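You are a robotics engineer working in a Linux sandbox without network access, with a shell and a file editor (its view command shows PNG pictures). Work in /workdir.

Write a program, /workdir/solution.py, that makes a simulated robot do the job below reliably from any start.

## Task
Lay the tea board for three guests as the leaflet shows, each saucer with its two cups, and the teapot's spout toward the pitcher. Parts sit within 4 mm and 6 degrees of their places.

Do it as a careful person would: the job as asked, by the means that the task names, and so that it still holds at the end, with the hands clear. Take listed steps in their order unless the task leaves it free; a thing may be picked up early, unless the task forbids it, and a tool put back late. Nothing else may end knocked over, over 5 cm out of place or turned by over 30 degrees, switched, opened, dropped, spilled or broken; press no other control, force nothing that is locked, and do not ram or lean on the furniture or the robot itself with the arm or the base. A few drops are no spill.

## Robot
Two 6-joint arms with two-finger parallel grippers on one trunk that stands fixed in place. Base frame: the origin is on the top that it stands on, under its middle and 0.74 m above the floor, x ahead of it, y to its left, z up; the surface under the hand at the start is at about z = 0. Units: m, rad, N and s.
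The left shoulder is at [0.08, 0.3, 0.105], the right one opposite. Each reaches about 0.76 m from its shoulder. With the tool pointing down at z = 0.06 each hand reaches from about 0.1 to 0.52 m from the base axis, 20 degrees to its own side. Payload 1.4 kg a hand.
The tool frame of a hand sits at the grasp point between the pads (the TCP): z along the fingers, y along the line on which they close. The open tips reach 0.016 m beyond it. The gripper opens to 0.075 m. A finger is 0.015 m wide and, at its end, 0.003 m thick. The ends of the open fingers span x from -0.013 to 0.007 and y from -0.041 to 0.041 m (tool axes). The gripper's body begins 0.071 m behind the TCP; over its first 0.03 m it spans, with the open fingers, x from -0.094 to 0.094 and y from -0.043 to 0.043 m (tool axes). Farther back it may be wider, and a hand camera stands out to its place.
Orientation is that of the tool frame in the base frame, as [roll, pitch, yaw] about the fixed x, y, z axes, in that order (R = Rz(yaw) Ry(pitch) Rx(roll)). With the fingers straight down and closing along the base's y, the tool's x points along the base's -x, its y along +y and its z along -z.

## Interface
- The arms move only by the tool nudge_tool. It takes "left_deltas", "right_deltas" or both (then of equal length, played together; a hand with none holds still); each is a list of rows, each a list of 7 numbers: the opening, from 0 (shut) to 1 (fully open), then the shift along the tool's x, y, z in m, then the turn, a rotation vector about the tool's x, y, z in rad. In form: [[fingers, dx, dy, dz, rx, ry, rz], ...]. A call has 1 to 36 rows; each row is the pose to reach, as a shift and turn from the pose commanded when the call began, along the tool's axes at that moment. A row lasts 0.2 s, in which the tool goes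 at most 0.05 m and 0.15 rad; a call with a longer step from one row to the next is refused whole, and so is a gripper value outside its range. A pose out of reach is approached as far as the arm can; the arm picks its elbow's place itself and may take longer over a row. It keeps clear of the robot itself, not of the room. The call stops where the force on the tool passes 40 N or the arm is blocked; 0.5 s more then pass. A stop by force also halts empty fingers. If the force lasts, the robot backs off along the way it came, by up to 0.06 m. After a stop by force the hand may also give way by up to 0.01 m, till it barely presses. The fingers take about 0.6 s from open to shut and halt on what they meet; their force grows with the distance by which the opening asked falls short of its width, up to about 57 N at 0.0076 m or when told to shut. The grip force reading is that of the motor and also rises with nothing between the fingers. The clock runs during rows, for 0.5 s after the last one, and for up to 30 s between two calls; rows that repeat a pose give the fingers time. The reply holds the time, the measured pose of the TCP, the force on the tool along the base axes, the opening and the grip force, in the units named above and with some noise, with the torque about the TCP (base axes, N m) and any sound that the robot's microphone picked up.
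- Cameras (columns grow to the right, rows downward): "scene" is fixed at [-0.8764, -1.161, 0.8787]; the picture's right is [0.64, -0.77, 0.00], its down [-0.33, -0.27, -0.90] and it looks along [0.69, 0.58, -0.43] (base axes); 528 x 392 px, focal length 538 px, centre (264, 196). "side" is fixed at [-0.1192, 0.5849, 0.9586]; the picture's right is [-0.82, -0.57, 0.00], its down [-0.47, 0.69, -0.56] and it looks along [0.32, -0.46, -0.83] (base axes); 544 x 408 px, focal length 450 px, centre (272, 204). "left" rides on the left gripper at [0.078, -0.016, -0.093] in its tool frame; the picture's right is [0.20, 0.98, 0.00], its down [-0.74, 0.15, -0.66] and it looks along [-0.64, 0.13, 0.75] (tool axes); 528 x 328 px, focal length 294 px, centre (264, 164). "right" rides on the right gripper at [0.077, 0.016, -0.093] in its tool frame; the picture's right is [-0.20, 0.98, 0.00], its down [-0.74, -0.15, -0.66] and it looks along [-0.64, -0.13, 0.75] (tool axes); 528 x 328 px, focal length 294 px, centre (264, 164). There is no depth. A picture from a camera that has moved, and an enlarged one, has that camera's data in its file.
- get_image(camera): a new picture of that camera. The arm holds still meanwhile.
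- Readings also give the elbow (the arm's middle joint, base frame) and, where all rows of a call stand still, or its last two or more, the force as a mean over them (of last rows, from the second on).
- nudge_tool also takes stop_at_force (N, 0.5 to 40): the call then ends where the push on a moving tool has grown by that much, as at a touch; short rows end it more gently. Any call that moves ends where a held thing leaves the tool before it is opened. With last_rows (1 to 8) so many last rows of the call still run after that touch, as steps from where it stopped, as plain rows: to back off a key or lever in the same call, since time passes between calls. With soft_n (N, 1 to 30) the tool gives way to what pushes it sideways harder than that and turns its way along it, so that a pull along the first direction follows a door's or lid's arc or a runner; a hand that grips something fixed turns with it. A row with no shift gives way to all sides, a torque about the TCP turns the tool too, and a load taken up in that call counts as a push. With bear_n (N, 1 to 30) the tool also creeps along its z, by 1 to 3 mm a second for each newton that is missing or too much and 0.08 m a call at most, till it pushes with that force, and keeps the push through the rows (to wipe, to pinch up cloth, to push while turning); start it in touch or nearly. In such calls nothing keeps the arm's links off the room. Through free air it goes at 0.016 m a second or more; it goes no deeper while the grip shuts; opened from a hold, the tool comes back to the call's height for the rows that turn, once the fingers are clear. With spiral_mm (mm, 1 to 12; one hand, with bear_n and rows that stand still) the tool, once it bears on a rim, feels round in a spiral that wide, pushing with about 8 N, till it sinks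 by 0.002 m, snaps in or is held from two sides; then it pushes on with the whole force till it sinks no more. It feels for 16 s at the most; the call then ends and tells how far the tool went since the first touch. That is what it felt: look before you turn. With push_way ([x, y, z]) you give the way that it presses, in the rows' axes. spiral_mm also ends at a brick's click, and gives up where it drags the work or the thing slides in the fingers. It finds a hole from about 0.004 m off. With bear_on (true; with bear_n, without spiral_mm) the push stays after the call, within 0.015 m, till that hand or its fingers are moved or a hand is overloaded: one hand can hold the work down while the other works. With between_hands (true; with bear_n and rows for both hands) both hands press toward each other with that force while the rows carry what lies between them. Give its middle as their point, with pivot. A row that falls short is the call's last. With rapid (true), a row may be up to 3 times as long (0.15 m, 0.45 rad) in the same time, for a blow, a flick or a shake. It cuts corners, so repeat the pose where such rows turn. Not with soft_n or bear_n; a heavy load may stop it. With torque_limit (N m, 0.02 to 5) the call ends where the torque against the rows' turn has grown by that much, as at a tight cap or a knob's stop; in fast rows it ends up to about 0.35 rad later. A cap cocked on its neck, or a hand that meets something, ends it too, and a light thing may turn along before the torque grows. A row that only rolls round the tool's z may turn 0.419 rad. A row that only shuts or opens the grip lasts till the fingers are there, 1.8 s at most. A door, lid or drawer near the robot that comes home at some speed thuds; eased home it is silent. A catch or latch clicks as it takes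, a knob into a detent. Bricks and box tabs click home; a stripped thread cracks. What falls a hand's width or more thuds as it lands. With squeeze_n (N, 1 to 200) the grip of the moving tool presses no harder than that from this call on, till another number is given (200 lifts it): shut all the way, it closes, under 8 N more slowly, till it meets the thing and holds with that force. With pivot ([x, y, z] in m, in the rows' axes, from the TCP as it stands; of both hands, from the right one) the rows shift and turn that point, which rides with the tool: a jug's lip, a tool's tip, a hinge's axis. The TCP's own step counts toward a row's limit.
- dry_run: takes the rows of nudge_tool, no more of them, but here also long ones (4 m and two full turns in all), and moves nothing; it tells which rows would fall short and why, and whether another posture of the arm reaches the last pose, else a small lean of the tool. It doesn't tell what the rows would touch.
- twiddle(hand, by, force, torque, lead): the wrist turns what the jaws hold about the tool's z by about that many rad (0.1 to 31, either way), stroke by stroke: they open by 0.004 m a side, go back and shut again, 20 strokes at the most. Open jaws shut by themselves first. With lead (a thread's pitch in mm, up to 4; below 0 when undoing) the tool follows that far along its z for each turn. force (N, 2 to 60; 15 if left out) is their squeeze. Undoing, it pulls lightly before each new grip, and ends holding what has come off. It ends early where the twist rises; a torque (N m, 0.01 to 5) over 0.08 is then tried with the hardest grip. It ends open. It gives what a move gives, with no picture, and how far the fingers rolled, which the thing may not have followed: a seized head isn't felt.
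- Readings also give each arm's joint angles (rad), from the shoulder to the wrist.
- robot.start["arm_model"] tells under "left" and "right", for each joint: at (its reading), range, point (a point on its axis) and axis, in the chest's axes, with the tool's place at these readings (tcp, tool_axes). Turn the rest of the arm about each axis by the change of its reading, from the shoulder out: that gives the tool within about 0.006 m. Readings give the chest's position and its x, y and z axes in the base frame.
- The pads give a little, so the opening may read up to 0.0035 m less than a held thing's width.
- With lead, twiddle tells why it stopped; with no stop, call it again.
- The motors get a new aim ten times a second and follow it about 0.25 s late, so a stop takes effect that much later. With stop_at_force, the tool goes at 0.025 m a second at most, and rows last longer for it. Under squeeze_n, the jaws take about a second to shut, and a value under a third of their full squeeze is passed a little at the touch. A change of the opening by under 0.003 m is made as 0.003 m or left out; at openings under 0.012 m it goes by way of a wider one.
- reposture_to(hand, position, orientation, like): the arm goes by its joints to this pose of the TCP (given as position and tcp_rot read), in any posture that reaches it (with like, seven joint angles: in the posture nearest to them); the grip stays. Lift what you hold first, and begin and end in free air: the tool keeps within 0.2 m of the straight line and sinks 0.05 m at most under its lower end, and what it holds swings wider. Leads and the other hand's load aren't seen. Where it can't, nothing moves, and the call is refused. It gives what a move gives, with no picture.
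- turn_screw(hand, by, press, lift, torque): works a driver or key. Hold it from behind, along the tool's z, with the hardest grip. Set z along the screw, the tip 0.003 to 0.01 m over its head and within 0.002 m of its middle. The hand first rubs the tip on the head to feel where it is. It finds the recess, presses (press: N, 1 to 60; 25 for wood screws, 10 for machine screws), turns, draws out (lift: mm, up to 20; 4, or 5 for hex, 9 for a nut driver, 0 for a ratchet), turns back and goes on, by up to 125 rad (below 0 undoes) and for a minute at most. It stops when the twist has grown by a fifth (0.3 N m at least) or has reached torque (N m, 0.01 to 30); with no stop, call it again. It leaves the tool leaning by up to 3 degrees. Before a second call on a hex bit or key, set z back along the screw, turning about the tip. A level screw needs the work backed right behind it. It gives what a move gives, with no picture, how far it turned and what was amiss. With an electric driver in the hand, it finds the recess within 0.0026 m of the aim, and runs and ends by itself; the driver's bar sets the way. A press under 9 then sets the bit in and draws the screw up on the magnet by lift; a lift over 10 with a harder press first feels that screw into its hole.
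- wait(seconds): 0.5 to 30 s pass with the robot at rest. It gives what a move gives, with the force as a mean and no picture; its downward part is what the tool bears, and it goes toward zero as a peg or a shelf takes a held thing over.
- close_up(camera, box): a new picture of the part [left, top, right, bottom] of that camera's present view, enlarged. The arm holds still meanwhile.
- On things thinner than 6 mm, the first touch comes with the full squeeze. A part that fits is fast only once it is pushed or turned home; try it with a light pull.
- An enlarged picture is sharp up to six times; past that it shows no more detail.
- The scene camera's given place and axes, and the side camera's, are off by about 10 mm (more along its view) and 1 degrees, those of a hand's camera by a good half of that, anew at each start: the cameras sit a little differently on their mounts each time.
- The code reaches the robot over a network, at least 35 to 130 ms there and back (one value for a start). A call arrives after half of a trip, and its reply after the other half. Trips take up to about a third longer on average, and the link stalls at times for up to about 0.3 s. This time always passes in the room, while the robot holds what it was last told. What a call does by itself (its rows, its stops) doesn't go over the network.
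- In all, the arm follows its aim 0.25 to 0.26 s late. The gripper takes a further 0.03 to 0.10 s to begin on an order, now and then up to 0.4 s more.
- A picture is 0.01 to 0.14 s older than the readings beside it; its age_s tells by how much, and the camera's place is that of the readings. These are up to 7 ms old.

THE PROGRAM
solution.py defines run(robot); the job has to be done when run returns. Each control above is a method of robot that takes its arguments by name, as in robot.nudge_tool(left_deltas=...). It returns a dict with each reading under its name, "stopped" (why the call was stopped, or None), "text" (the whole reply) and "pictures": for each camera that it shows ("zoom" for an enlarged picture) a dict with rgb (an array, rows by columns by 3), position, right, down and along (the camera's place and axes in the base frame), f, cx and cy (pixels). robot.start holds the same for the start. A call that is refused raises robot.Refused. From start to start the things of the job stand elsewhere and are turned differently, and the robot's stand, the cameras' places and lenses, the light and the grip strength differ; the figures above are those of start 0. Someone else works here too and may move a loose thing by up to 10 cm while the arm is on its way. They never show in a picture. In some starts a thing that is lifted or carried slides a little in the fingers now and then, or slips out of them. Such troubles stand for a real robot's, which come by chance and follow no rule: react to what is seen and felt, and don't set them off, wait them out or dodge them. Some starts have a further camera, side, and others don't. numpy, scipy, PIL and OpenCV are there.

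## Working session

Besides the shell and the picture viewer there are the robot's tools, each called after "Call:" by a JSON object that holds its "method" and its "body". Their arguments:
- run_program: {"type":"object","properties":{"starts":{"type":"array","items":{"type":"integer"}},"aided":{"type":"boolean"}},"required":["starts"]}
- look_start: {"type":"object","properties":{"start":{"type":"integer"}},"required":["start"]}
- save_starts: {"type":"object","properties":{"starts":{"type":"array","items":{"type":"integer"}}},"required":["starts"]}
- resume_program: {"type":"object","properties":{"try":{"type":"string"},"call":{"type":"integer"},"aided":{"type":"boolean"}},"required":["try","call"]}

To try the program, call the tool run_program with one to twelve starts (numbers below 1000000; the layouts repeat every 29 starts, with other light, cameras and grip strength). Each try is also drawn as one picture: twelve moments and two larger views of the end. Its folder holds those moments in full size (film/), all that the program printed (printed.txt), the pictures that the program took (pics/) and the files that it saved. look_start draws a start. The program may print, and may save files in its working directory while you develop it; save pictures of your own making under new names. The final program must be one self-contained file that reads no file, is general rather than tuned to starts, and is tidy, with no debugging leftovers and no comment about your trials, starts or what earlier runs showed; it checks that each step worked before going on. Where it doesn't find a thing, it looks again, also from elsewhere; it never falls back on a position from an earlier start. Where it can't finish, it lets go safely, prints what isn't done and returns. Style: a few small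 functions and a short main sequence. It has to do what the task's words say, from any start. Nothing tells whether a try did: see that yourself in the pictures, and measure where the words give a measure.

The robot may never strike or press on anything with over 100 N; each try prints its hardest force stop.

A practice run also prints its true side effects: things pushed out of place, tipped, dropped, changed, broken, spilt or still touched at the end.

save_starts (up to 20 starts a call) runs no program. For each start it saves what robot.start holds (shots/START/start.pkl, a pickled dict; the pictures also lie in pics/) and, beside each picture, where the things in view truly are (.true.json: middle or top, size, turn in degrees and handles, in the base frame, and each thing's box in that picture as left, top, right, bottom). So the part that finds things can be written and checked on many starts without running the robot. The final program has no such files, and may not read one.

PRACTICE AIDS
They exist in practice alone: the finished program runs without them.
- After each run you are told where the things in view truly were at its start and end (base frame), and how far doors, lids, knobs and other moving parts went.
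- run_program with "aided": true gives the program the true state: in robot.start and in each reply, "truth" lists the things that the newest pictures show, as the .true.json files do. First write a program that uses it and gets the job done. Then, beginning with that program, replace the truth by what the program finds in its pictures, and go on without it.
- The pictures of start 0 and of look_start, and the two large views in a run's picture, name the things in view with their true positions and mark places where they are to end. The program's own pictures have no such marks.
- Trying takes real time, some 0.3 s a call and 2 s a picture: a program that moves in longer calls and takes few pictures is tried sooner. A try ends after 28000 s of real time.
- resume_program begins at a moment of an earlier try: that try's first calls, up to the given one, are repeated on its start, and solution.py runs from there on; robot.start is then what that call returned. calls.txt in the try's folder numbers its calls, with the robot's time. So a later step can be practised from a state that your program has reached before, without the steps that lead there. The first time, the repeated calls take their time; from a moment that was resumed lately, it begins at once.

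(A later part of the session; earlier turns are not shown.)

```bash
cd /workdir/dev; cat src/p6_world.py | tail -n +331
```

```text
        room = view.room
        others = self.solids(but=thing) + [screen for arm, _, gap in view.stances for screen in arm.screens(gap)]
        return [(shape, room @ pose) for shape, pose in others]

    def expected(self, view, frame, shape):
        """A shape's pose in the camera's frame, and that pose's covariance."""
        pose, rows = view.room @ frame.pose, frame.motion_from(view.camera)
        return pose, rows @ self.filter.cov @ rows.T + fit_doubt(view, shape, pose)

    def accept(self, view, frame, shape, fit):
        """Corrects all estimates by a fit that began at the frame's expected pose."""
        soften = np.linalg.inv(np.eye(6) + fit.info @ fit_doubt(view, shape, view.room @ frame.pose))
        self.filter.update(frame.motion_from(view.camera), soften @ fit.info, soften @ fit.pull)

    def colour_match(self, view, thing, fit):
        """How much of the thing's fitted outline has its colour, and how much of that patch spills over."""
        pose, screens = view.room @ thing.pose @ pose_of(fit.step), self.screens(view, thing)
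        depth = np.linalg.norm(moved(pose, thing.shape.middle[None]))
        nearer = [(s, T) for s, T in screens if np.linalg.norm(moved(T, s.middle[None])) + s.radius / 2 < depth
                  or s is PALM or s in FINGER_SCREENS.values()]
        outline, own = view.silhouette([(thing.tinted, pose)]), view.colours == thing.colour
        inside = outline & ~view.silhouette(nearer)
        blobs = cv2.connectedComponents((own & (inside | ~view.silhouette(screens))).astype(np.uint8))[1]
        spill = np.sum(np.isin(blobs, blobs[inside & own]) & ~outline)
        return np.sum(inside & own) / (inside.sum() + 1), spill / (inside.sum() + spill + 1)

    def measure(self, view, thing):
        """Fits the thing's edges near where it is expected; None if the view shows too little of it."""
        pose, prior = self.expected(view, thing, thing.shape)
        if not view.contains(moved(pose, thing.shape.skin)).any():
            return None
        fit = fit_edges(view, thing.shape, pose, 2 * prior, self.screens(view, thing))
        if fit:
            fit.surprise = fit.step @ np.linalg.solve(prior, fit.step)
        return fit

    def refine(self, views, thing):
        """Corrects the estimates by each view that bears them out: the count of edges and the merit in each."""
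        outcome = {}
        for view in views:
            fit = self.measure(view, thing)
            telling = fit and fit.count > 16 * np.log(fit.doubt)
            outcome[view] = (fit.count, fit.hits - max(fit.surprise - 12, 0) / 150) if telling else (0, 0)
            if outcome[view][1] > 0.5:
                self.accept(view, thing, thing.shape, fit)
        return outcome

    def track(self, views, thing, anew=False):
        """Refines the thing's pose; anew, also which way it faces. True if it is seen, False if it is missed."""
        start, (same, *others) = self.filter.save(), thing.kind.turns
        counts, merits = np.transpose(list(self.refine(views, thing).values()))
        if not counts.any():
            return None
        weights, options = np.minimum(counts, 150), [(merits, same, 0, self.filter.save())]
        doubtful = bool(counts.sum() > 60 and (anew or merits[counts > 0].min() < 0.78))
        telling = np.flatnonzero(counts > 0.4 * weights.max())
        leaders = {telling[0], telling[merits[telling].argmin()]}
        trials = [*product([same], (2.5, 6), leaders)] * doubtful + [(turn, 5, telling[0]) for turn in others] * anew
        for turn, shifts, first in trials:
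            self.filter.load(start)
            thing.turn(turn)
            thing.loosen(thing.play() * shifts ** 2)
            for arm, *_ in views[0].stances:
                arm.hand.loosen(ASTRAY * (not thing.held and not views[0].anchored))
            outcome = self.refine(views[first:] + views[:first], thing)
            shown, merits = np.transpose([outcome[view] for view in views])
            options.append((merits * np.minimum(1.3 * shown / (counts + 1), 1), turn, shifts, self.filter.save()))
        scores, turned, shifts = np.transpose([(np.average(np.maximum(merits, 0.5), weights=weights), turn is not same, shifts)
                                               for merits, turn, shifts, _ in options])
        scores[1:] *= scores[1:] > (0.7 if scores[0] > 0.55 else 0.6)
        if scores.max() < scores[turned == 0].max() + 0.03:
            scores -= turned + 0.032 * np.sqrt(shifts)
        merits, *_, state = options[scores.argmax()]
        seen = np.average(merits, weights=weights) > 0.5
        self.filter.load(state if seen else start)
        note("track", thing, seen, counts, options, scores.argmax(), start)
        views[0].anchored |= seen and not thing.held
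        if seen and anew and thing.shape is SHAPES["pitcher"]:
            self.find_lip(views, thing)
        return bool(seen) if seen or counts.sum() > 60 else None

    def guesses(self, view, thing):
        """Spots where a patch of the thing's colour and outline lies on bare table: (score, pose in the room)."""
        own, bare = view.colours == thing.colour, view.colours == TABLE
        evidence = np.dstack([1.0 * own - bare, 2.0 * bare - 1])
        evidence[view.silhouette(self.screens(view, thing))] = 0, 0.6
        level = moved(thing.kind.rest, thing.shape.skin)[:, 2].max() * 0.6
        ground = from_above(view, evidence, level, (0, 0.3))
        coloured = ground[..., 0] > 0
        bulky = ndimage.binary_opening(coloured, iterations=1 + int(thing.kind.width / 20))
        ground[overlong(coloured, thing) & ~(bulky & ~overlong(bulky, thing)), 0] = 0
        left, top, width, height = cv2.boundingRect((ground[..., 0] > 0.9).astype(np.uint8))
        if not width:
            return []
        size = int(thing.shape.radius / CELL) + 5
        box = np.s_[max(top - size, 0):top + height + size, max(left - size, 0):left + width + size]
        yaws, scores = np.arange(0, np.pi, np.pi / 16) if thing.kind.ways else [0.0], []
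        for yaw in yaws:
            inside = footprint(thing.tinted, spin(Z_AXIS, yaw) @ thing.kind.rest, CELL, 2 * size + 1)
            ring = cv2.dilate(inside, np.ones((7, 7))) - cv2.dilate(inside, np.ones((3, 3)))
            fill, clear = (cv2.filter2D(ground[box][..., k], -1, mask / mask.sum(), borderType=cv2.BORDER_CONSTANT)
                           for k, mask in enumerate((inside, ring)))
            scores.append((fill > 0.1) * (fill + clear))
        best, turn = np.max(scores, 0), np.argmax(scores, 0)
        peaks = (best > 0.7) & (best == cv2.dilate(best, np.ones((size, size))))
        return [(best[i, j], flat(*GROUND[box][i, j], yaws[turn[i, j]]) @ thing.kind.rest) for i, j in np.argwhere(peaks)]

    def patches(self, thing, views):
        """Points where the views agree on a patch of the thing's colour that nothing known explains."""
        levels, votes = np.arange(0.005, 0.14, 0.01), 0
        for view in views:
            hidden = view.silhouette(screen for screen in self.screens(view, thing) if screen[0] not in SHAPES.values())
            parts = {other: (other.shape, view.room @ other.pose) for other in self.known() if other.support}
            alike = view.silhouette(parts[other] for other in parts if other.colour == thing.colour)
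            own = (view.colours == thing.colour) & ((thing.colour != RED) | (view.hues[0] > 0.3))
            evidence = own * np.where(ndimage.binary_dilation(alike, iterations=5), 0.5, 1)
            evidence = (evidence - (~own & ~view.silhouette(parts.values()))) * ~hidden
            votes += np.dstack([from_above(view, evidence, level, 0) for level in levels])
        blobs = ndimage.value_indices(ndimage.label(votes > 0.55 * len(views))[0], ignore_value=0).values()
        blobs = [np.c_[GROUND[i, j, :2], levels[k]][k < k.min() + 7] for i, j, k in blobs]
        blobs = [blob for blob in blobs if len(blob) > 20 and np.ptp(blob, axis=0).max() < 2.6 * thing.shape.radius + 0.09]
        return [blob.mean(0) for blob in sorted(blobs, key=len, reverse=True)[:4]]

    def clues(self, thing, views):
        """Points at which the thing seems to stand, or where its colour shows."""
        standing = sorted(self.candidates(thing, views), key=lambda candidate: -candidate[0])
        points = [moved(inv(view.room) @ seen, thing.shape.middle[None])[0] for merit, _, view, seen in standing if merit > 0.12]
        points = (self.patches(thing, views) if thing.support else []) + points
        return [point for k, point in enumerate(points) if is_apart(point, points[:k], 0.03)]

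    def try_pose(self, view, thing):
        """Fits the thing near a guessed pose: (merit, pose in the room)."""
        seen, prior = self.expected(view, thing, thing.shape)
        fit = fit_edges(view, thing.shape, seen, prior, self.screens(view, thing))
        if not fit:
            return 0.0, thing.local
        seen = seen @ pose_of(fit.step)
        shown = fit.count / (len(view.edges(thing.shape, seen, [])[0]) + 1)
        shown *= view.contains(moved(seen, thing.shape.skin)).mean()
        return fit.hits * min(1, 0.6 + 0.5 * shown), thing.local @ pose_of(fit.step)

    def verify(self, views, thing):
        """How well the views bear out the thing's pose, by its edges and its colour."""
        counts, merits = [10], [0]
        for view in views:
            if fit := self.measure(view, thing):
                fill, spill = self.colour_match(view, thing, fit)
                counts.append(fit.count)
                merits.append(fit.hits - 0.5 * (1 - fill) - 1.3 * spill)
        return np.average(merits, weights=counts), sum(counts)

    def candidates(self, thing, views):
        """The likeliest places of the thing on the table: (merit, thing, view, pose in that camera's frame)."""
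        guesses = []
        for _, pose, view in sorted(((*g, v) for v in views for g in self.guesses(v, thing)), key=lambda g: -g[0]):
            if len(guesses) < 6 and sum(np.linalg.norm((pose - other)[:3, 3]) < 0.04 for other, _ in guesses) < 2:
                guesses.append((pose, view))
        for guess, view in guesses:
            merit, pose = best_of(self.try_pose(view, thing.rest_at(guess @ turn, GUESSED)) for turn in thing.kind.turns)
            if merit > 0.45:
                yield self.verify(views, thing.rest_at(pose, GUESSED / 3))[0], thing, view, view.room @ pose

    def find(self, things, views, least=0.25):
        """Looks for the things anywhere on the table; a spot goes to the one that fits it best."""
        found = [candidate for thing in things for candidate in self.candidates(thing, views)]
        for merit, thing, view, seen in sorted(found, key=lambda candidate: -candidate[0]):
            pose = inv(view.room) @ seen
            middle = moved(pose, thing.shape.middle[None])
            taken = any(np.linalg.norm(middle - other.middle) < 0.03 for other in self.known())
            taken |= any(shape.distance(moved(inv(place), middle)) < 3 * MM for shape, place in self.solids())
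            note("find", view, thing, merit, thing.known, taken, pose)
            if merit > least and not thing.known and not taken:
                self.settle(view, thing, pose)
                shown = {other: other.contains(moved(other.room @ pose, thing.shape.skin)).sum() for other in views}
                self.refine(sorted((other for other in views if other is not view), key=shown.get, reverse=True), thing)

    def credit(self, views, thing):
        """How many edges speak for the thing's pose; fewer if it reaches into another thing, or if its holes don't show."""
        merit, count = self.verify(views, thing)
        points = moved(thing.pose, thing.shape.skin)
        gaps = [other.shape.distance(moved(inv(other.pose), points)) for other in self.known(but=thing)]
        merit += 25 * min(np.min([points[:, 2], *gaps]) + 4 * MM, 0)
        merit += np.mean([holes_show(view, thing) for view in views])
        note("fallen", thing, merit, count)
        return (merit - 0.4) * count

    def identify(self, thing, views, points):
        """Looks whether the thing stands, or lies any way at one of the points; the pose with most credit counts."""
        start = self.filter.save()
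        self.find([thing], views, 0.35)
        if not thing.support:
            return
        options = [(35, start), (1.25 * self.credit(views, thing) if thing.known else 0, self.filter.save())]
        turns = TUMBLES[:, :4 if thing.kind.ways else 1].reshape(-1, 4, 4) @ shift(*-thing.shape.middle)
        for point, k in product(points, range(len(views))):
            self.filter.load(start)
            fits = [self.try_pose(views[k], thing.lie_at(pose, TUMBLED)) for pose in shift(*point) @ turns]
            for _ in range(4):
                pose = best_of(fits)[1]
                fits = [(merit * (other[:3, 2] @ pose[:3, 2] < 0.95), other) for merit, other in fits]
                self.filter.load(start)
                self.refine(views[k:] + views[:k], thing.lie_at(pose, TUMBLED / 2))
                thing.known = True
                options.append((self.credit(views, thing), self.filter.save()))
        self.filter.load(best_of(options)[1])

    def find_lip(self, views, thing):
        """Turns the pitcher's estimate to where its rim shows the lip, which is too slight to stand out in a fit."""
        turns = spin(Z_AXIS, np.arange(-30, 31, 3) * DEG)
        hits = np.zeros(len(turns))
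        for view in views:
            if fit := self.measure(view, thing):
                pose, screens = view.room @ thing.pose @ pose_of(fit.step * [1, 1, 1, 1, 1, 0]), self.screens(view, thing)
                hits += rim_hits(view, thing.shape, pose, turns, screens)
        note("lip", hits)
        if hits.max() > hits[9:12].max() + 3:
            thing.turn(turns[hits.argmax()])
            thing.loosen(np.diag([0, 0, 0, 0, 0, 2.5 * DEG]) ** 2)

    def find_seated(self, thing, views):
        """Looks whether a lost thing is on its seat. Unless something stands on it, its colour has to show there too."""
        for view in views:
            self.track([view], self.things["board"])
        start = self.filter.save()
        thing.parent, thing.local = thing.support, thing.seat
        self.filter.reset(thing.span, thing.play() * 9)
        seen = self.track(views, thing, anew=True)
        fits = [(fit.count, fit.hits, self.colour_match(view, thing, fit)[0])
                for view in views if (fit := self.measure(view, thing)) and fit.count > 40]
        counts, hits, fills = np.reshape(fits, (-1, 3)).T
        note("seated", thing, seen, fits)
        if self.top_of(thing) is not thing:
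            thing.known = seen is not False
        elif seen and fits:
            thing.known = np.average(hits, weights=counts) > (0.66 if len(fits) > 1 else 0.8) and fills.min() > 0.4
        if not thing.known:
            self.filter.load(start)

    def settle(self, view, thing, pose):
        """Takes a pose that was fitted in the view as that of a thing at rest on the table."""
        thing.rest_at(pose, ANYWHERE)
        thing.known = True
        seen = view.room @ pose
        fit = fit_edges(view, thing.shape, seen, np.diag(spread(0.3 * MM, 0.005) ** 2), self.screens(view, thing))
        if fit:
            fit.pull += fit.info @ step_of(inv(thing.local) @ pose)
            self.accept(view, thing, thing.shape, fit)

    def find_leaflet(self, views):
        """Adds the leaflet as an obstacle, by the line behind the board where its white foot meets the table."""
        white = 0
        for view in views:
            paper = 1.0 * np.isin(view.colours, (GREY, BLUE)) - (view.colours == TABLE)
            white += from_above(view, paper * ~view.silhouette(self.screens(view, None)), 0, 0)
        board = self.things["board"].pose
        x, y, _ = np.moveaxis(moved(inv(board), GROUND), -1, 0)
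        behind = (np.abs(x - 0.25) < 0.15) & (np.abs(y) < 0.2)
        yaws, scores = heading(board) + np.arange(-12, 13) * DEG, []
        for yaw in yaws:
            x, y, _ = np.moveaxis(moved(spin(Z_AXIS, -yaw), np.mgrid[-50:51, -50:51, 0:1].T[0] * CELL), -1, 0)
            line = (np.abs(x) < 0.012) * (np.abs(y) < 0.24) * np.where((x > 0) & (np.abs(y) < 0.21), 1.0, -1.0)
            scores.append(cv2.filter2D(np.clip(white, -1, 1), -1, line) * behind)
        turn, i, j = np.unravel_index(np.argmax(scores), np.shape(scores))
        note("leaflet", np.max(scores))
        self.fixtures.append((LEAFLET, flat(*GROUND[i, j], yaws[turn])))

    def check_fingers(self, arm):
        """Locates the camera on its hand by the fingers that its first picture shows."""
        view = View(arm.camera, arm.camera.first, [arm])
        for side, finger in arm.fingers.items():
            pose, prior = self.expected(view, finger, FINGERS[side])
            fit = fit_edges(view, FINGERS[side], pose, prior, [(PALM, inv(arm.camera.local))])
            if fit and fit.hits > 0.5:
                self.accept(view, finger, FINGERS[side], fit)


def fit_doubt(view, shape, pose):
    """The covariance that is left in a perfect fit, by flaws of the model and of the picture."""
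    sight = shape.middle - inv(pose)[:3, 3]
    distance = np.linalg.norm(sight)
    blur = 0.15 * MM + 0.25 * distance / view.focal
    cov = np.diag(spread(blur, 1.5 * blur / shape.radius) ** 2)
    cov[:3, :3] += np.outer(sight, sight) * (blur / shape.radius) ** 2
    centre = adjoint(shift(*shape.middle))
    return centre @ cov @ centre.T
```

```bash
cd /workdir/dev; cat src/p2b_models.py; cat t24.py; cat dry2.py; diff src_ctx12/p6_world.py src/p6_world.py | grep -n roll
```

```text
def board_shape():
    saucers = [pocket((-60, y), 25.8, 49.8, 17.8, 20.5, 25, 1.5) for y in (-113, 0, 113)]
    return Shape(slab(100, 180, [(17, 0), (17, 23), (15, 25)]), *saucers, well((42, -118), 24, 20, 25, 1.5),
                 pocket((42, 25), 29.8, 62.8, 11.6, 8, 25, 1.5), pocket((42, 140), 33.7, 15.7, 6, 14, 25, 1.5))


def grate_shape():
    slots = [Bar([(z, x - 1.7, x + 1.7, -17.6, 17.6) for z in (-1, 17.7)], cut=True)
             for x in (-51, -42, -33, 33, 42, 51)]
    return Shape(slab(62.1, 29.1, [(6.3, 0), (7.4, 1.2), (7.4, 6.2), (10.9, 6.2), (10.9, 16.6), (10, 17.5)]),
                 well((0, 0), 22.7, 13, 17.5, 0.8), *slots)


def teapot_shape():
    body = [(20.6, 0), (21.6, 1), (21.6, 5.7), (28.6, 9), (36, 19), (37.4, 29), (35.6, 38), (31.1, 46), (26, 50.8),
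            (26, 60.8), (21.8, 60.8), (21.8, 51), (30, 38), (30, 22), (18, 8)]
    handle = [(-31, 43), (-48.5, 51.5), (-60.4, 42.8), (-60.9, 33.4), (-55.2, 23.3), (-45.9, 19.2), (-33, 16.7)]
    spout = [(34, 23.8, 7.8), (48.1, 30.2, 6.3), (54.2, 43.6, 5), (64.3, 56.2, 3.6)]
    return Shape(Sweep(body), Tube([(x, z, 3.6) for x, z in handle]), Tube(spout))


def scoop_shape():
    outline = [(84.4, 6.3, 4.9), (98, 11.1, 4.8), (127.6, 11.2, 0.8), (138, 6, -6)]
    walls = [Bar([(z, -6, top, *sorted((side * y, side * (y - 2.3)))) for z, y, top in outline[:3]])
             for side in (-1, 1)]
    return Shape(peg(HANDLE), Bar([(z, -6, -2.2, -y, y) for z, y, _ in outline]), *walls)


def finger_shape(side, extra=0.0):
    sections = [(-58, -72, 6.8, 2.8, 24.5), (-38, -49.3, 6.8, 1.8, 17.1), (-18, -32, 6.6, 0.7, 8.5),
                (2, -14.7, 6.3, -0.3, 4.1), (13.9 + extra, -4.7, 6, 0, 2.6)]
    return Shape(Bar([(z, x0 - extra, x1 + extra, *sorted((side * (y0 - extra), side * (y1 + extra))))
                      for z, x0, x1, y0, y1 in sections]))


def finger_points(gap):
    return np.vstack([(FINGER_BODY + [0, gap / 2, 0]) * [1, side, 1] for side in FINGERS])


HANDLE = [(0, 4), (2, 6), (84.3, 6)]
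SHAPES = {
    "board": board_shape(),
    "pan": Shape(slab(62, 29, [(10.7, 0), (10.7, 29.4), (7.9, 29.4), (7.9, 3.4)])),
    "grate": grate_shape(),
    "teapot": teapot_shape(),
    "infuser": Shape(Sweep([(19.3, 0), (21.3, 2.5), (21.3, 38), (26, 38), (26, 46.9), (24.9, 48), (17.9, 48),
                            (17.9, 2)])),
    "lid": Shape(Sweep([(15, 0), (17.3, 2.2), (17.3, 7), (26, 7), (26, 10.2), (16.8, 14.9), (6.4, 17.4), (7.1, 20),
                        (7.1, 29.6), (4, 32)])),
    "pitcher": Shape(Sweep([(23.1, 0), (23.1, 6.1), (26.9, 13), (28.4, 20), (28.6, 65.8), (25.2, 65.8), (25, 22),
                            (19.6, 8.5)], lip=(5.8, 0.31, 45))),
    "strainer": Shape(Sweep([(22.4, 0), (23.8, 1.2), (23.8, 7), (28.9, 7), (28.9, 19), (26.2, 19), (17.1, 3.3)])),
    "block": Shape(slab(33, 15, [(5.5, 0), (5.5, 49), (4.5, 50)]),
                   *(peg([(10, 6.4), (48.4, 6.4), (50, 8), (51, 8)], x, cut=True) for x in (-18, 18))),
    "scoop": scoop_shape(),
    "brush": Shape(peg(HANDLE), Sweep([(5.2, 84), (5.2, 96), (5.7, 110), (4, 121), (0.8, 130)])),
    "saucer": Shape(slab(49.1, 25.1, [(17.1, 0), (17.1, 12.6), (15.6, 14.1)]),
                    well((-27, 0), 12, 9.2, 14.1, 1.1), well((22, 0), 15, 9.2, 14.1, 1.1)),
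    "aroma cup": Shape(Sweep([(11.3, 0), (11.3, 5.6), (15.4, 13.4), (15.8, 49), (14.8, 50), (13.1, 50), (13, 18),
                              (9, 9)])),
    "tasting cup": Shape(Sweep([(14.4, 0), (14.4, 6.4), (21.7, 13.8), (23, 20), (23.5, 29.5), (20.8, 29.5), (17, 14),
                                (11.7, 7)])),
}
TINTED = {"brush": Shape(peg([(0, 6), (96, 6)]))}
FINGERS = {side: finger_shape(side) for side in (-1, 1)}
FINGER_SCREENS = {side: finger_shape(side, extra=1.5) for side in (-1, 1)}
FINGER_HEEL = Shape(Bar([(-66, -94, -45, 2, 25), (-47, -94, -45, 2, 21), (-44, -72, -45, 2, 20), (-33, -50, -45, 1, 16)]))
FINGER_BODY = np.vstack([FINGERS[1].clouds[0] + [0, 0, 1.8 * MM], FINGERS[1].skin, thinned(FINGER_HEEL.creases[0], 6 * MM)])
PALM = box((-94, -62, -90), (10, 62, -56))
LINK_SCREENS = {1: box((-40, -45, -40), (40, 45, 300)), 2: box((-30, -40, -20), (280, 40, 100)),
                3: box((-40, -40, -40), (115, 40, 80)), 6: box((-82, -38, -205), (-6, 38, -90))}
HAND_BODY = np.vstack([crust((-94, -45, -101), (8, 45, -68)), crust((-80, -35, -205), (-8, 35, -95), 20),
                       crust((-8, -22, -150), (80, 22, -115), 20)])
FOREARM_BODY = crust((-30, -35, 20), (280, 35, 95), 35)
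CAMERA_BODY = crust((-14, -11, -25), (14, 11, 2), 8)
LEAFLET = Shape(Bar([(0, -3, 150, -215, 215), (280, 115, 150, -215, 215)]))
FOOT = Shape(slab(36, 100, [(2, 0), (2, 4)]), Sweep([(45, 0), (45, 150)]))
POLE = Shape(Sweep([(50, 0), (50, 40)], at=(-5, 0)), Tube([(-5, 30, 32), (-5, 80, 32), (-60, 400, 32)]))
# The robot keeps these balls round its hand (x, y, z, radius) off its trunk and its upper arm.
HAND_BALLS = np.array([(-7, 34, -5, 44), (-7, -34, -5, 44), (-61, 36, -68, 60), (-61, -36, -68, 60), (0, 50, -57, 41),
                       (0, -50, -57, 41), (-44, 0, -151, 46), (78, -16, -117, 42)]) * MM
TRUNK = Shape(*(Bar([(z, 47, 73, y - 82, y + 82) for z in (-50, 43)]) for y in (-300, 300)),
              Tube([(-5, -50, 21), (-5, 90, 21)]))
UPPER_ARM_BODY = Tube([(-4, 0, 22), (-4, 264, 22)])
PARKED_ARM = Shape(Sweep([(65, -9), (65, 500)], core=(170, 0), at=(165, 0)))


from dry import *
for i in (1,5,9):
  for lie in (0,90,180,270):
    W,arms=s9.world(i); parts=list(W.things.values())[1:]; t=W.things['scoop']
    for p in parts[:parts.index(t)]: p.parent,p.local,p.known,p.placed=p.support,p.seat,True,True
    pose=t.pose@spin(Z_AXIS,lie*DEG)
    if lie%180: pose=shift(z=2.5*MM)@pose@shift(z=.069)@spin(X_AXIS,-np.sign(pose[2,1])*-3*DEG)@shift(z=-.069)
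    t.lie_at(pose,FALLEN); job=Dry(W,arms,routes=False)
    def note(tag,*a):
        if tag=='plan': print(i,lie,t.kind.roll,round(moved(t.pose,t.shape.skin)[:,2].min()*1e3),[[round(float(c.min()),1) for c in e.values()] for e in a[1:3]],a[3].cost)
    core.note=note; plan_move(W,arms,t)
"""stuck cases from runs, or random toppled things on the board"""
from dry import *; import d6,os
def why(W,arms,t):
    around=surroundings(W,t); free=Relief([(t.shape,shift(z=2*MM)@t.pose)]); print('pose',t.middle*1e3,'up',t.up*100,'x',t.pose[:3,0]*100)
    for kind,grips in t.kind.clasps(t.shape):
        print(kind.width,*[[int(np.isfinite(effort(A,t.pose@grips,kind.open_gap,t.way_up,r)).sum()) for r in(free,Relief(W.solids(but=t)),around)] for A in arms])
def finish(tag,W,arms,t):
    if os.environ.get('WHY'): why(W,arms,t)
    t0=time.time(); job=Dry(W,arms,routes=False,all=True)
    k=job.parts.index(t); job.parts=job.parts[:k+1]
    try: job.lay()
    except Failed as e: job.out.append(f'FAILED')
    print(tag,t.name,round(time.time()-t0),'s',*job.out,flush=True)
if sys.argv[1]=='runs':
    for pat in('030_start1028','030_start1032'):
        for k,job,t,V,tr in d6.searches(pat):
            if k not in('1028:606','1032:306'): continue
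            core.note=lambda *a:0; W=job.world; c=np.array(tr['centre']); W.identify(t,V,[p for p in W.clues(t,V) if not is_apart(p,[c],0.08)]); finish(k,W,job.arms,t)
else:
  for seed in (range(*map(int,sys.argv[1].split(':'))) if ':' in sys.argv[1] else map(int,sys.argv[1:])):
    rng=np.random.default_rng(seed); W,arms=s9.world(seed%29); parts=list(W.things.values())[1:]
    t=W.things[str(rng.choice(['infuser','pitcher','block','scoop','brush','lid','strainer','green aroma cup','white aroma cup','blue aroma cup','green tasting cup','white tasting cup','blue tasting cup','white saucer']))]
    if seed>=500: t=W.things[['infuser','infuser','white aroma cup','green tasting cup','pitcher','block','lid','strainer'][seed%8]]
    if seed>=600: t=W.things['teapot']
    if seed>=700: t=W.things[['white saucer','blue saucer','grate','pan','green saucer'][seed%5]]
    if seed>=900: t=W.things['scoop']
    for p in parts[:parts.index(t)]: p.parent,p.local,p.known,p.placed=p.support,p.seat,True,True
    relief=Relief(W.solids(but=t)); t.known=True
    lie=0 if t.name in('lid','strainer','white saucer','scoop','brush') else 63 if 'tasting' in t.name else 90
    if seed>=500: lie=140 if t.name=='lid' else 180
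    if seed>=600: lie=[180,113,51][seed%3]
    if seed>=700: lie=90 if seed<800 else 180
    if seed>=900: lie=[90,180,270][seed%3]
    while True:
        pose=W.things['board'].pose@flat(*rng.uniform([-.13-.1*(seed>=700),-.2-.15*(seed>=700)],[.11,.2+.15*(seed>=700)]),0,rng.uniform(0,6.3))@spin(X_AXIS,lie*DEG)@t.kind.rest@shift(*-t.shape.middle); P=moved(pose,t.shape.skin)
        pose=shift(z=(relief.heights[relief.cells(P)]-P[:,2]).max())@pose; low=moved(pose,t.shape.skin)[:,2].min()
        if low<0.042 and (low<0.003 or relief.heights[relief.cells(pose@[*t.shape.middle,1])]>low-.006): break
    if 300<=seed<400:
        t=W.things[['infuser','white aroma cup','green tasting cup','pitcher','blue tasting cup'][seed%5]]; W,arms=s9.world(seed%29); parts=list(W.things.values())[1:]; t=W.things[t.name]
        for p in parts[:parts.index(t)]: p.parent,p.local,p.known,p.placed=p.support,p.seat,True,True
        relief=Relief(W.solids(but=t)); t.known=True; B=W.things['board'].pose
        while True:
            side=rng.choice([0,0,1,-1]); along=rng.uniform(-.8,.8); yaw=rng.normal()*.25+rng.choice([0,np.pi])+(0 if side==0 else np.pi/2)
            pose=spin(Z_AXIS,yaw)@spin(X_AXIS,(63 if 'tasting' in t.name else 90)*DEG)@shift(*-t.shape.middle); P=moved(pose,t.shape.skin); pose=shift(z=-P[:,2].min())@pose
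            pose=B@(shift(-.101-P[:,0].max(),along*.17) if side==0 else shift(along*.09,side*(.181+(-side*P[:,1]).max())))@pose
            if (relief.widened[relief.cells(moved(pose,t.shape.skin))][:,3]<.026).all() and all(np.linalg.norm(o.middle-pose[:3,3])>.07 for o in W.known(but=t) if o.support): break
    t.lie_at(pose,FALLEN); finish(f"{seed} {(inv(W.things['board'].pose)@[*t.middle,1])[:3]*1e3}",W,arms,t)
2:>     roll: int = 0         # for what rests lying: by how many quarter turns it has rolled over
6:>         lying = shift(z=6 * MM) @ spin(Y_AXIS, -np.pi / 2) @ flat(0, 0, -self.stick * MM, self.roll * np.pi / 2)
24:>             self.kind = replace(self.kind, roll=round(np.arctan2(-pose[2, 1], pose[2, 0]) / (np.pi / 2)))
```

```bash
cd /workdir/dev; ls ../runs | grep 034; grep -n "INJECT\|TROUBLE\|END\|INSPECT\|LOST\|blocked\|DRAG\|CRASH\|STOPPED\|FOUND\|RIGHT\|scoop" ../runs/034_start1049/log.txt | grep -v "TRACK\|track\|STOP " | cut -c1-220 | sed -n 1,60p
```

```text
034_start1034
034_start1036
034_start1038
034_start1040
034_start1044
034_start1046
034_start1049
034_start18
034_start26
6:      see board:631/1267/903=88/91/89 scoop:145/160/168=97/91/97 pan:430/322/331=80/86/89 brush:49/107/55=87/93/99 gac:0/132/0=-/68/-
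7:      see board:616/1411/968=89/91/89 scoop:143/179/138=96/88/97 pan:430/327/328=81/89/88 brush:38/108/63=86/92/99 gac:0/140/0=-/68/-
10:      see board:622/1465/1070=89/91/90 scoop:153/182/126=95/91/97 pan:425/274/239=81/87/87 brush:39/112/53=71/93/100 gac:0/156/0=-/67/-
12:      see board:745/1572/1234=84/89/89 scoop:140/183/289=98/89/97 pan:377/284/418=92/87/86 brush:90/109/60=90/87/99 gac:0/149/0=-/62/-
18:      see board:443/1253/231=88/90/76 scoop:178/152/145=86/92/97 pan:98/151/106=77/84/65 grate:630/617/329=75/79/64 brush:0/104/47=-/97/99 gs:156/0/0=75/-/- gac:0/92/0=-/60/-
19:      see board:410/1303/241=90/89/76 scoop:138/168/153=93/88/96 pan:69/118/108=78/94/70 grate:625/621/341=73/81/69 brush:0/108/58=-/89/99 gs:121/0/0=72/-/- gac:0/131/0=-/63/-
22:      see board:469/1463/296=92/89/73 scoop:159/178/120=89/88/96 pan:97/59/82=84/93/82 grate:609/572/332=65/77/71 brush:0/109/49=-/89/99 gs:97/0/0=84/-/- gac:0/145/0=-/66/-
24:      see board:551/1496/302=87/90/76 scoop:160/180/122=92/90/94 pan:31/73/52=89/95/65 grate:558/646/320=71/69/78 brush:0/111/54=-/95/99
30:      see board:201/874/202=93/90/79 teapot:221/309/114=79/75/82 scoop:73/56/233=99/97/96 pan:0/60/72=-/90/96 grate:46/421/375=87/80/83 brush:0/101/23=-/94/99
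31:      see board:237/994/212=93/92/81 teapot:218/308/114=80/79/78 scoop:89/94/239=96/98/96 pan:22/58/69=86/92/95 grate:55/355/363=89/75/77 brush:0/103/38=-/91/99
34:      see board:244/1023/222=91/91/78 teapot:220/272/103=78/81/71 scoop:97/120/237=95/95/96 pan:0/55/71=-/90/93 grate:69/324/350=74/77/73 brush:0/108/41=-/92/99
36:      see board:164/1028/234=93/92/77 teapot:199/294/108=86/86/75 scoop:67/124/284=99/94/94 pan:0/57/66=-/87/88 grate:0/355/354=-/77/78 brush:0/108/49=-/95/98
42:      see board:52/524/69=95/90/76 teapot:96/278/178=84/82/87 scoop:0/0/295=-/-/95 grate:0/39/177=-/76/94 brush:0/98/0=-/90/- infuser:226/209/106=87/96/89
43:      see board:87/621/96=96/91/79 teapot:144/235/169=86/88/89 scoop:0/0/284=-/-/95 pan:0/0/28=-/-/100 grate:0/232/297=-/83/88 brush:0/104/0=-/89/- infuser:229/212/108=85/94/90
48:      see board:136/904/192=93/91/74 teapot:172/206/140=80/82/85 scoop:27/60/258=92/98/94 pan:0/55/78=-/91/88 grate:40/320/377=95/78/87 brush:0/103/0=-/96/- infuser:156/132/65=86/91/98
49:[164 238s] blocked [ 0.1  1.4  4.2  0.2 -0.3 -0. ] F [-1.2 -1.7 -0.4] gap 50.7
50:      see board:62/599/79=99/91/77 teapot:136/240/168=88/82/87 scoop:0/0/287=-/-/94 pan:0/0/24=-/-/100 grate:0/202/249=-/81/91 brush:0/96/0=-/95/- infuser:228/211/97=86/94/92
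55:      see board:144/902/195=93/91/75 teapot:172/225/129=78/81/86 scoop:30/66/264=90/98/97 pan:0/56/79=-/90/92 grate:44/328/377=97/78/89 brush:0/103/0=-/94/- infuser:156/129/62=88/83/97
57:      see board:109/911/259=93/91/77 teapot:125/202/140=89/80/80 scoop:24/69/296=95/98/95 pan:0/60/82=-/94/93 grate:0/336/399=-/78/87 brush:0/107/0=-/89/- infuser:159/170/132=93/93/97
63:      see board:201/514/458=90/90/90 teapot:145/175/183=80/78/86 scoop:181/0/292=85/-/92 pan:0/0/35=-/-/98 grate:50/21/175=96/82/91 infuser:141/172/131=89/90/96 lid:120/137/90=91/89/97
64:      see board:218/595/481=91/91/89 teapot:159/200/176=81/81/87 scoop:176/0/293=82/-/94 pan:0/0/42=-/-/98 grate:65/168/271=88/83/91 infuser:136/121/142=90/93/94 lid:118/135/92=88/81/96
67:      see board:246/674/613=90/90/89 teapot:192/202/183=87/78/86 scoop:164/0/306=83/-/93 pan:0/0/55=-/-/98 grate:102/289/374=81/72/85 infuser:65/68/94=84/90/89 lid:120/97/95=92/93/75
69:      see board:197/674/636=90/91/89 teapot:154/196/181=87/79/87 scoop:162/0/302=82/-/93 pan:0/0/57=-/-/96 grate:62/284/379=88/71/86 infuser:57/89/86=90/65/89 lid:127/140/154=84/94/79
74:[223 322s] TROUBLE the pitcher is not where it was
79:[231 337s] INJECT drop pitcher over [402.4 -90.4  89. ]
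80:[232 339s] TROUBLE injected drop
88:[238 348s] FOUND pitcher [ 412.5 -158.3   25.9] 90 fallen truth ([0.421, -0.149, 0.029], 90)
89:[238 348s] RIGHT pitcher 90 [ 412.5 -158.3   25.9] 2.6 right w57 51 > 40 up 0 [ 364.5 -244.5]
91:[240 378s] TROUBLE the pitcher has to be taken in another way
92:[240 378s] RIGHT pitcher 90 [ 413.3 -157.9   26.7] 2.5 right w57 40 > 50 up 0 [ 477.9 -261.1]
94:[242 387s] TROUBLE the pitcher has to be taken in another way
95:[242 387s] RIGHT pitcher 90 [ 411.8 -158.    27.4] 3.1 right w57 30 > 60 up 0 [ 363.5 -244. ]
97:[245 398s] TROUBLE the pitcher has to be taken in another way
98:[245 398s] RIGHT pitcher 91 [ 413.  -157.    26.7] 3.1 right w57 31 > 60 up 0 [ 477.9 -261.1]
103:[254 417s] TROUBLE it slipped out of the fingers
107:[264 441s] FOUND pitcher [ 410.1 -179.4   30.8] 90 fallen truth ([0.418, -0.17, 0.029], 90)
108:[264 441s] RIGHT pitcher 90 [ 410.1 -179.4   30.8] 3.0 right w57 50 > 40 up 0 [ 364.5 -249. ]
110:[266 466s] TROUBLE the pitcher has to be taken in another way
111:[266 466s] RIGHT pitcher 90 [ 408.3 -178.    26.2] 3.6 right w57 31 > 60 up 0 [ 477.5 -261.2]
122:[286 509s] FOUND pitcher [ 479.  -263.    32.9] 0 table truth ([0.486, -0.248, 0.033], 0)
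139:[323 594s] INJECT slide strainer [ 2.1  0.  -1.4  0.   9.3  0. ]
159:      see board:160/1372/551=87/87/92 teapot:108/37/183=83/98/81 scoop:145/156/266=83/93/95 pan:0/0/32=-/-/97 grate:184/0/147=86/-/88 block:340/210/230=85/87/93 infuser:0/0/101=-/-/91
160:      see board:195/1216/587=85/89/92 teapot:93/43/187=81/93/81 scoop:132/162/264=87/90/96 pan:0/0/40=-/-/98 grate:223/42/255=80/84/90 block:344/212/223=85/87/92 infuser:0/0/101=-/-/92
163:      see board:237/1178/708=83/87/93 teapot:92/26/184=73/97/84 scoop:116/162/277=80/88/97 pan:34/0/51=87/-/97 grate:283/97/381=80/82/87 block:334/148/182=87/90/94 infuser:0/0/92=-/-/90
167:[394 686s] PLAN scoop 1.8 left tilt -25 65 at [496.  101.    5.5] 
168:      see board:360=90 teapot:160=75 scoop:167=96 pan:55=97 grate:281=78 infuser:49=95 lid:37=79
169:      see board:256=91 teapot:79=82 scoop:214=95 pan:53=97 grate:291=80<W2.5:66[-0.1 -1.3  0.  -0.1  0.1 -0.3]>
171:[403 707s] INJECT drop scoop over [419.9 247.1 172.3]
172:[404 708s] TROUBLE injected drop
173:[404 708s] SEARCH scoop
174:      see board:647=87 board:397=83 board:930=89 scoop:73/82/67=60/62/46
175:[411 725s] seated? scoop True 77/0.66/0.00 81/0.62/0.24 68/0.47/0.00
176:      see board:643=80 board:635=90 board:698=86 !scoop:0/232/0=-/39/-
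177:[417 739s] seated? scoop False 232/0.41/0.13
178:[417 739s] find scoop 0.22 False False [550.8 147.4   6.7]
179:[417 739s] find scoop 0.18 False False [474.6 172.7   6.3]
180:[417 739s] find scoop 0.09 False False [544.7 159.2   6.6]
182:[417 739s] FOUND scoop [485.9 174.3  29.2] 86 fallen truth ([0.496, 0.183, 0.026], 105)
183:[417 739s] RIGHT scoop 86 [485.9 174.3  29.2] none
186:      see board:67=89 teapot:90=91 scoop:121=79 infuser:72=91 lid:133=90
```

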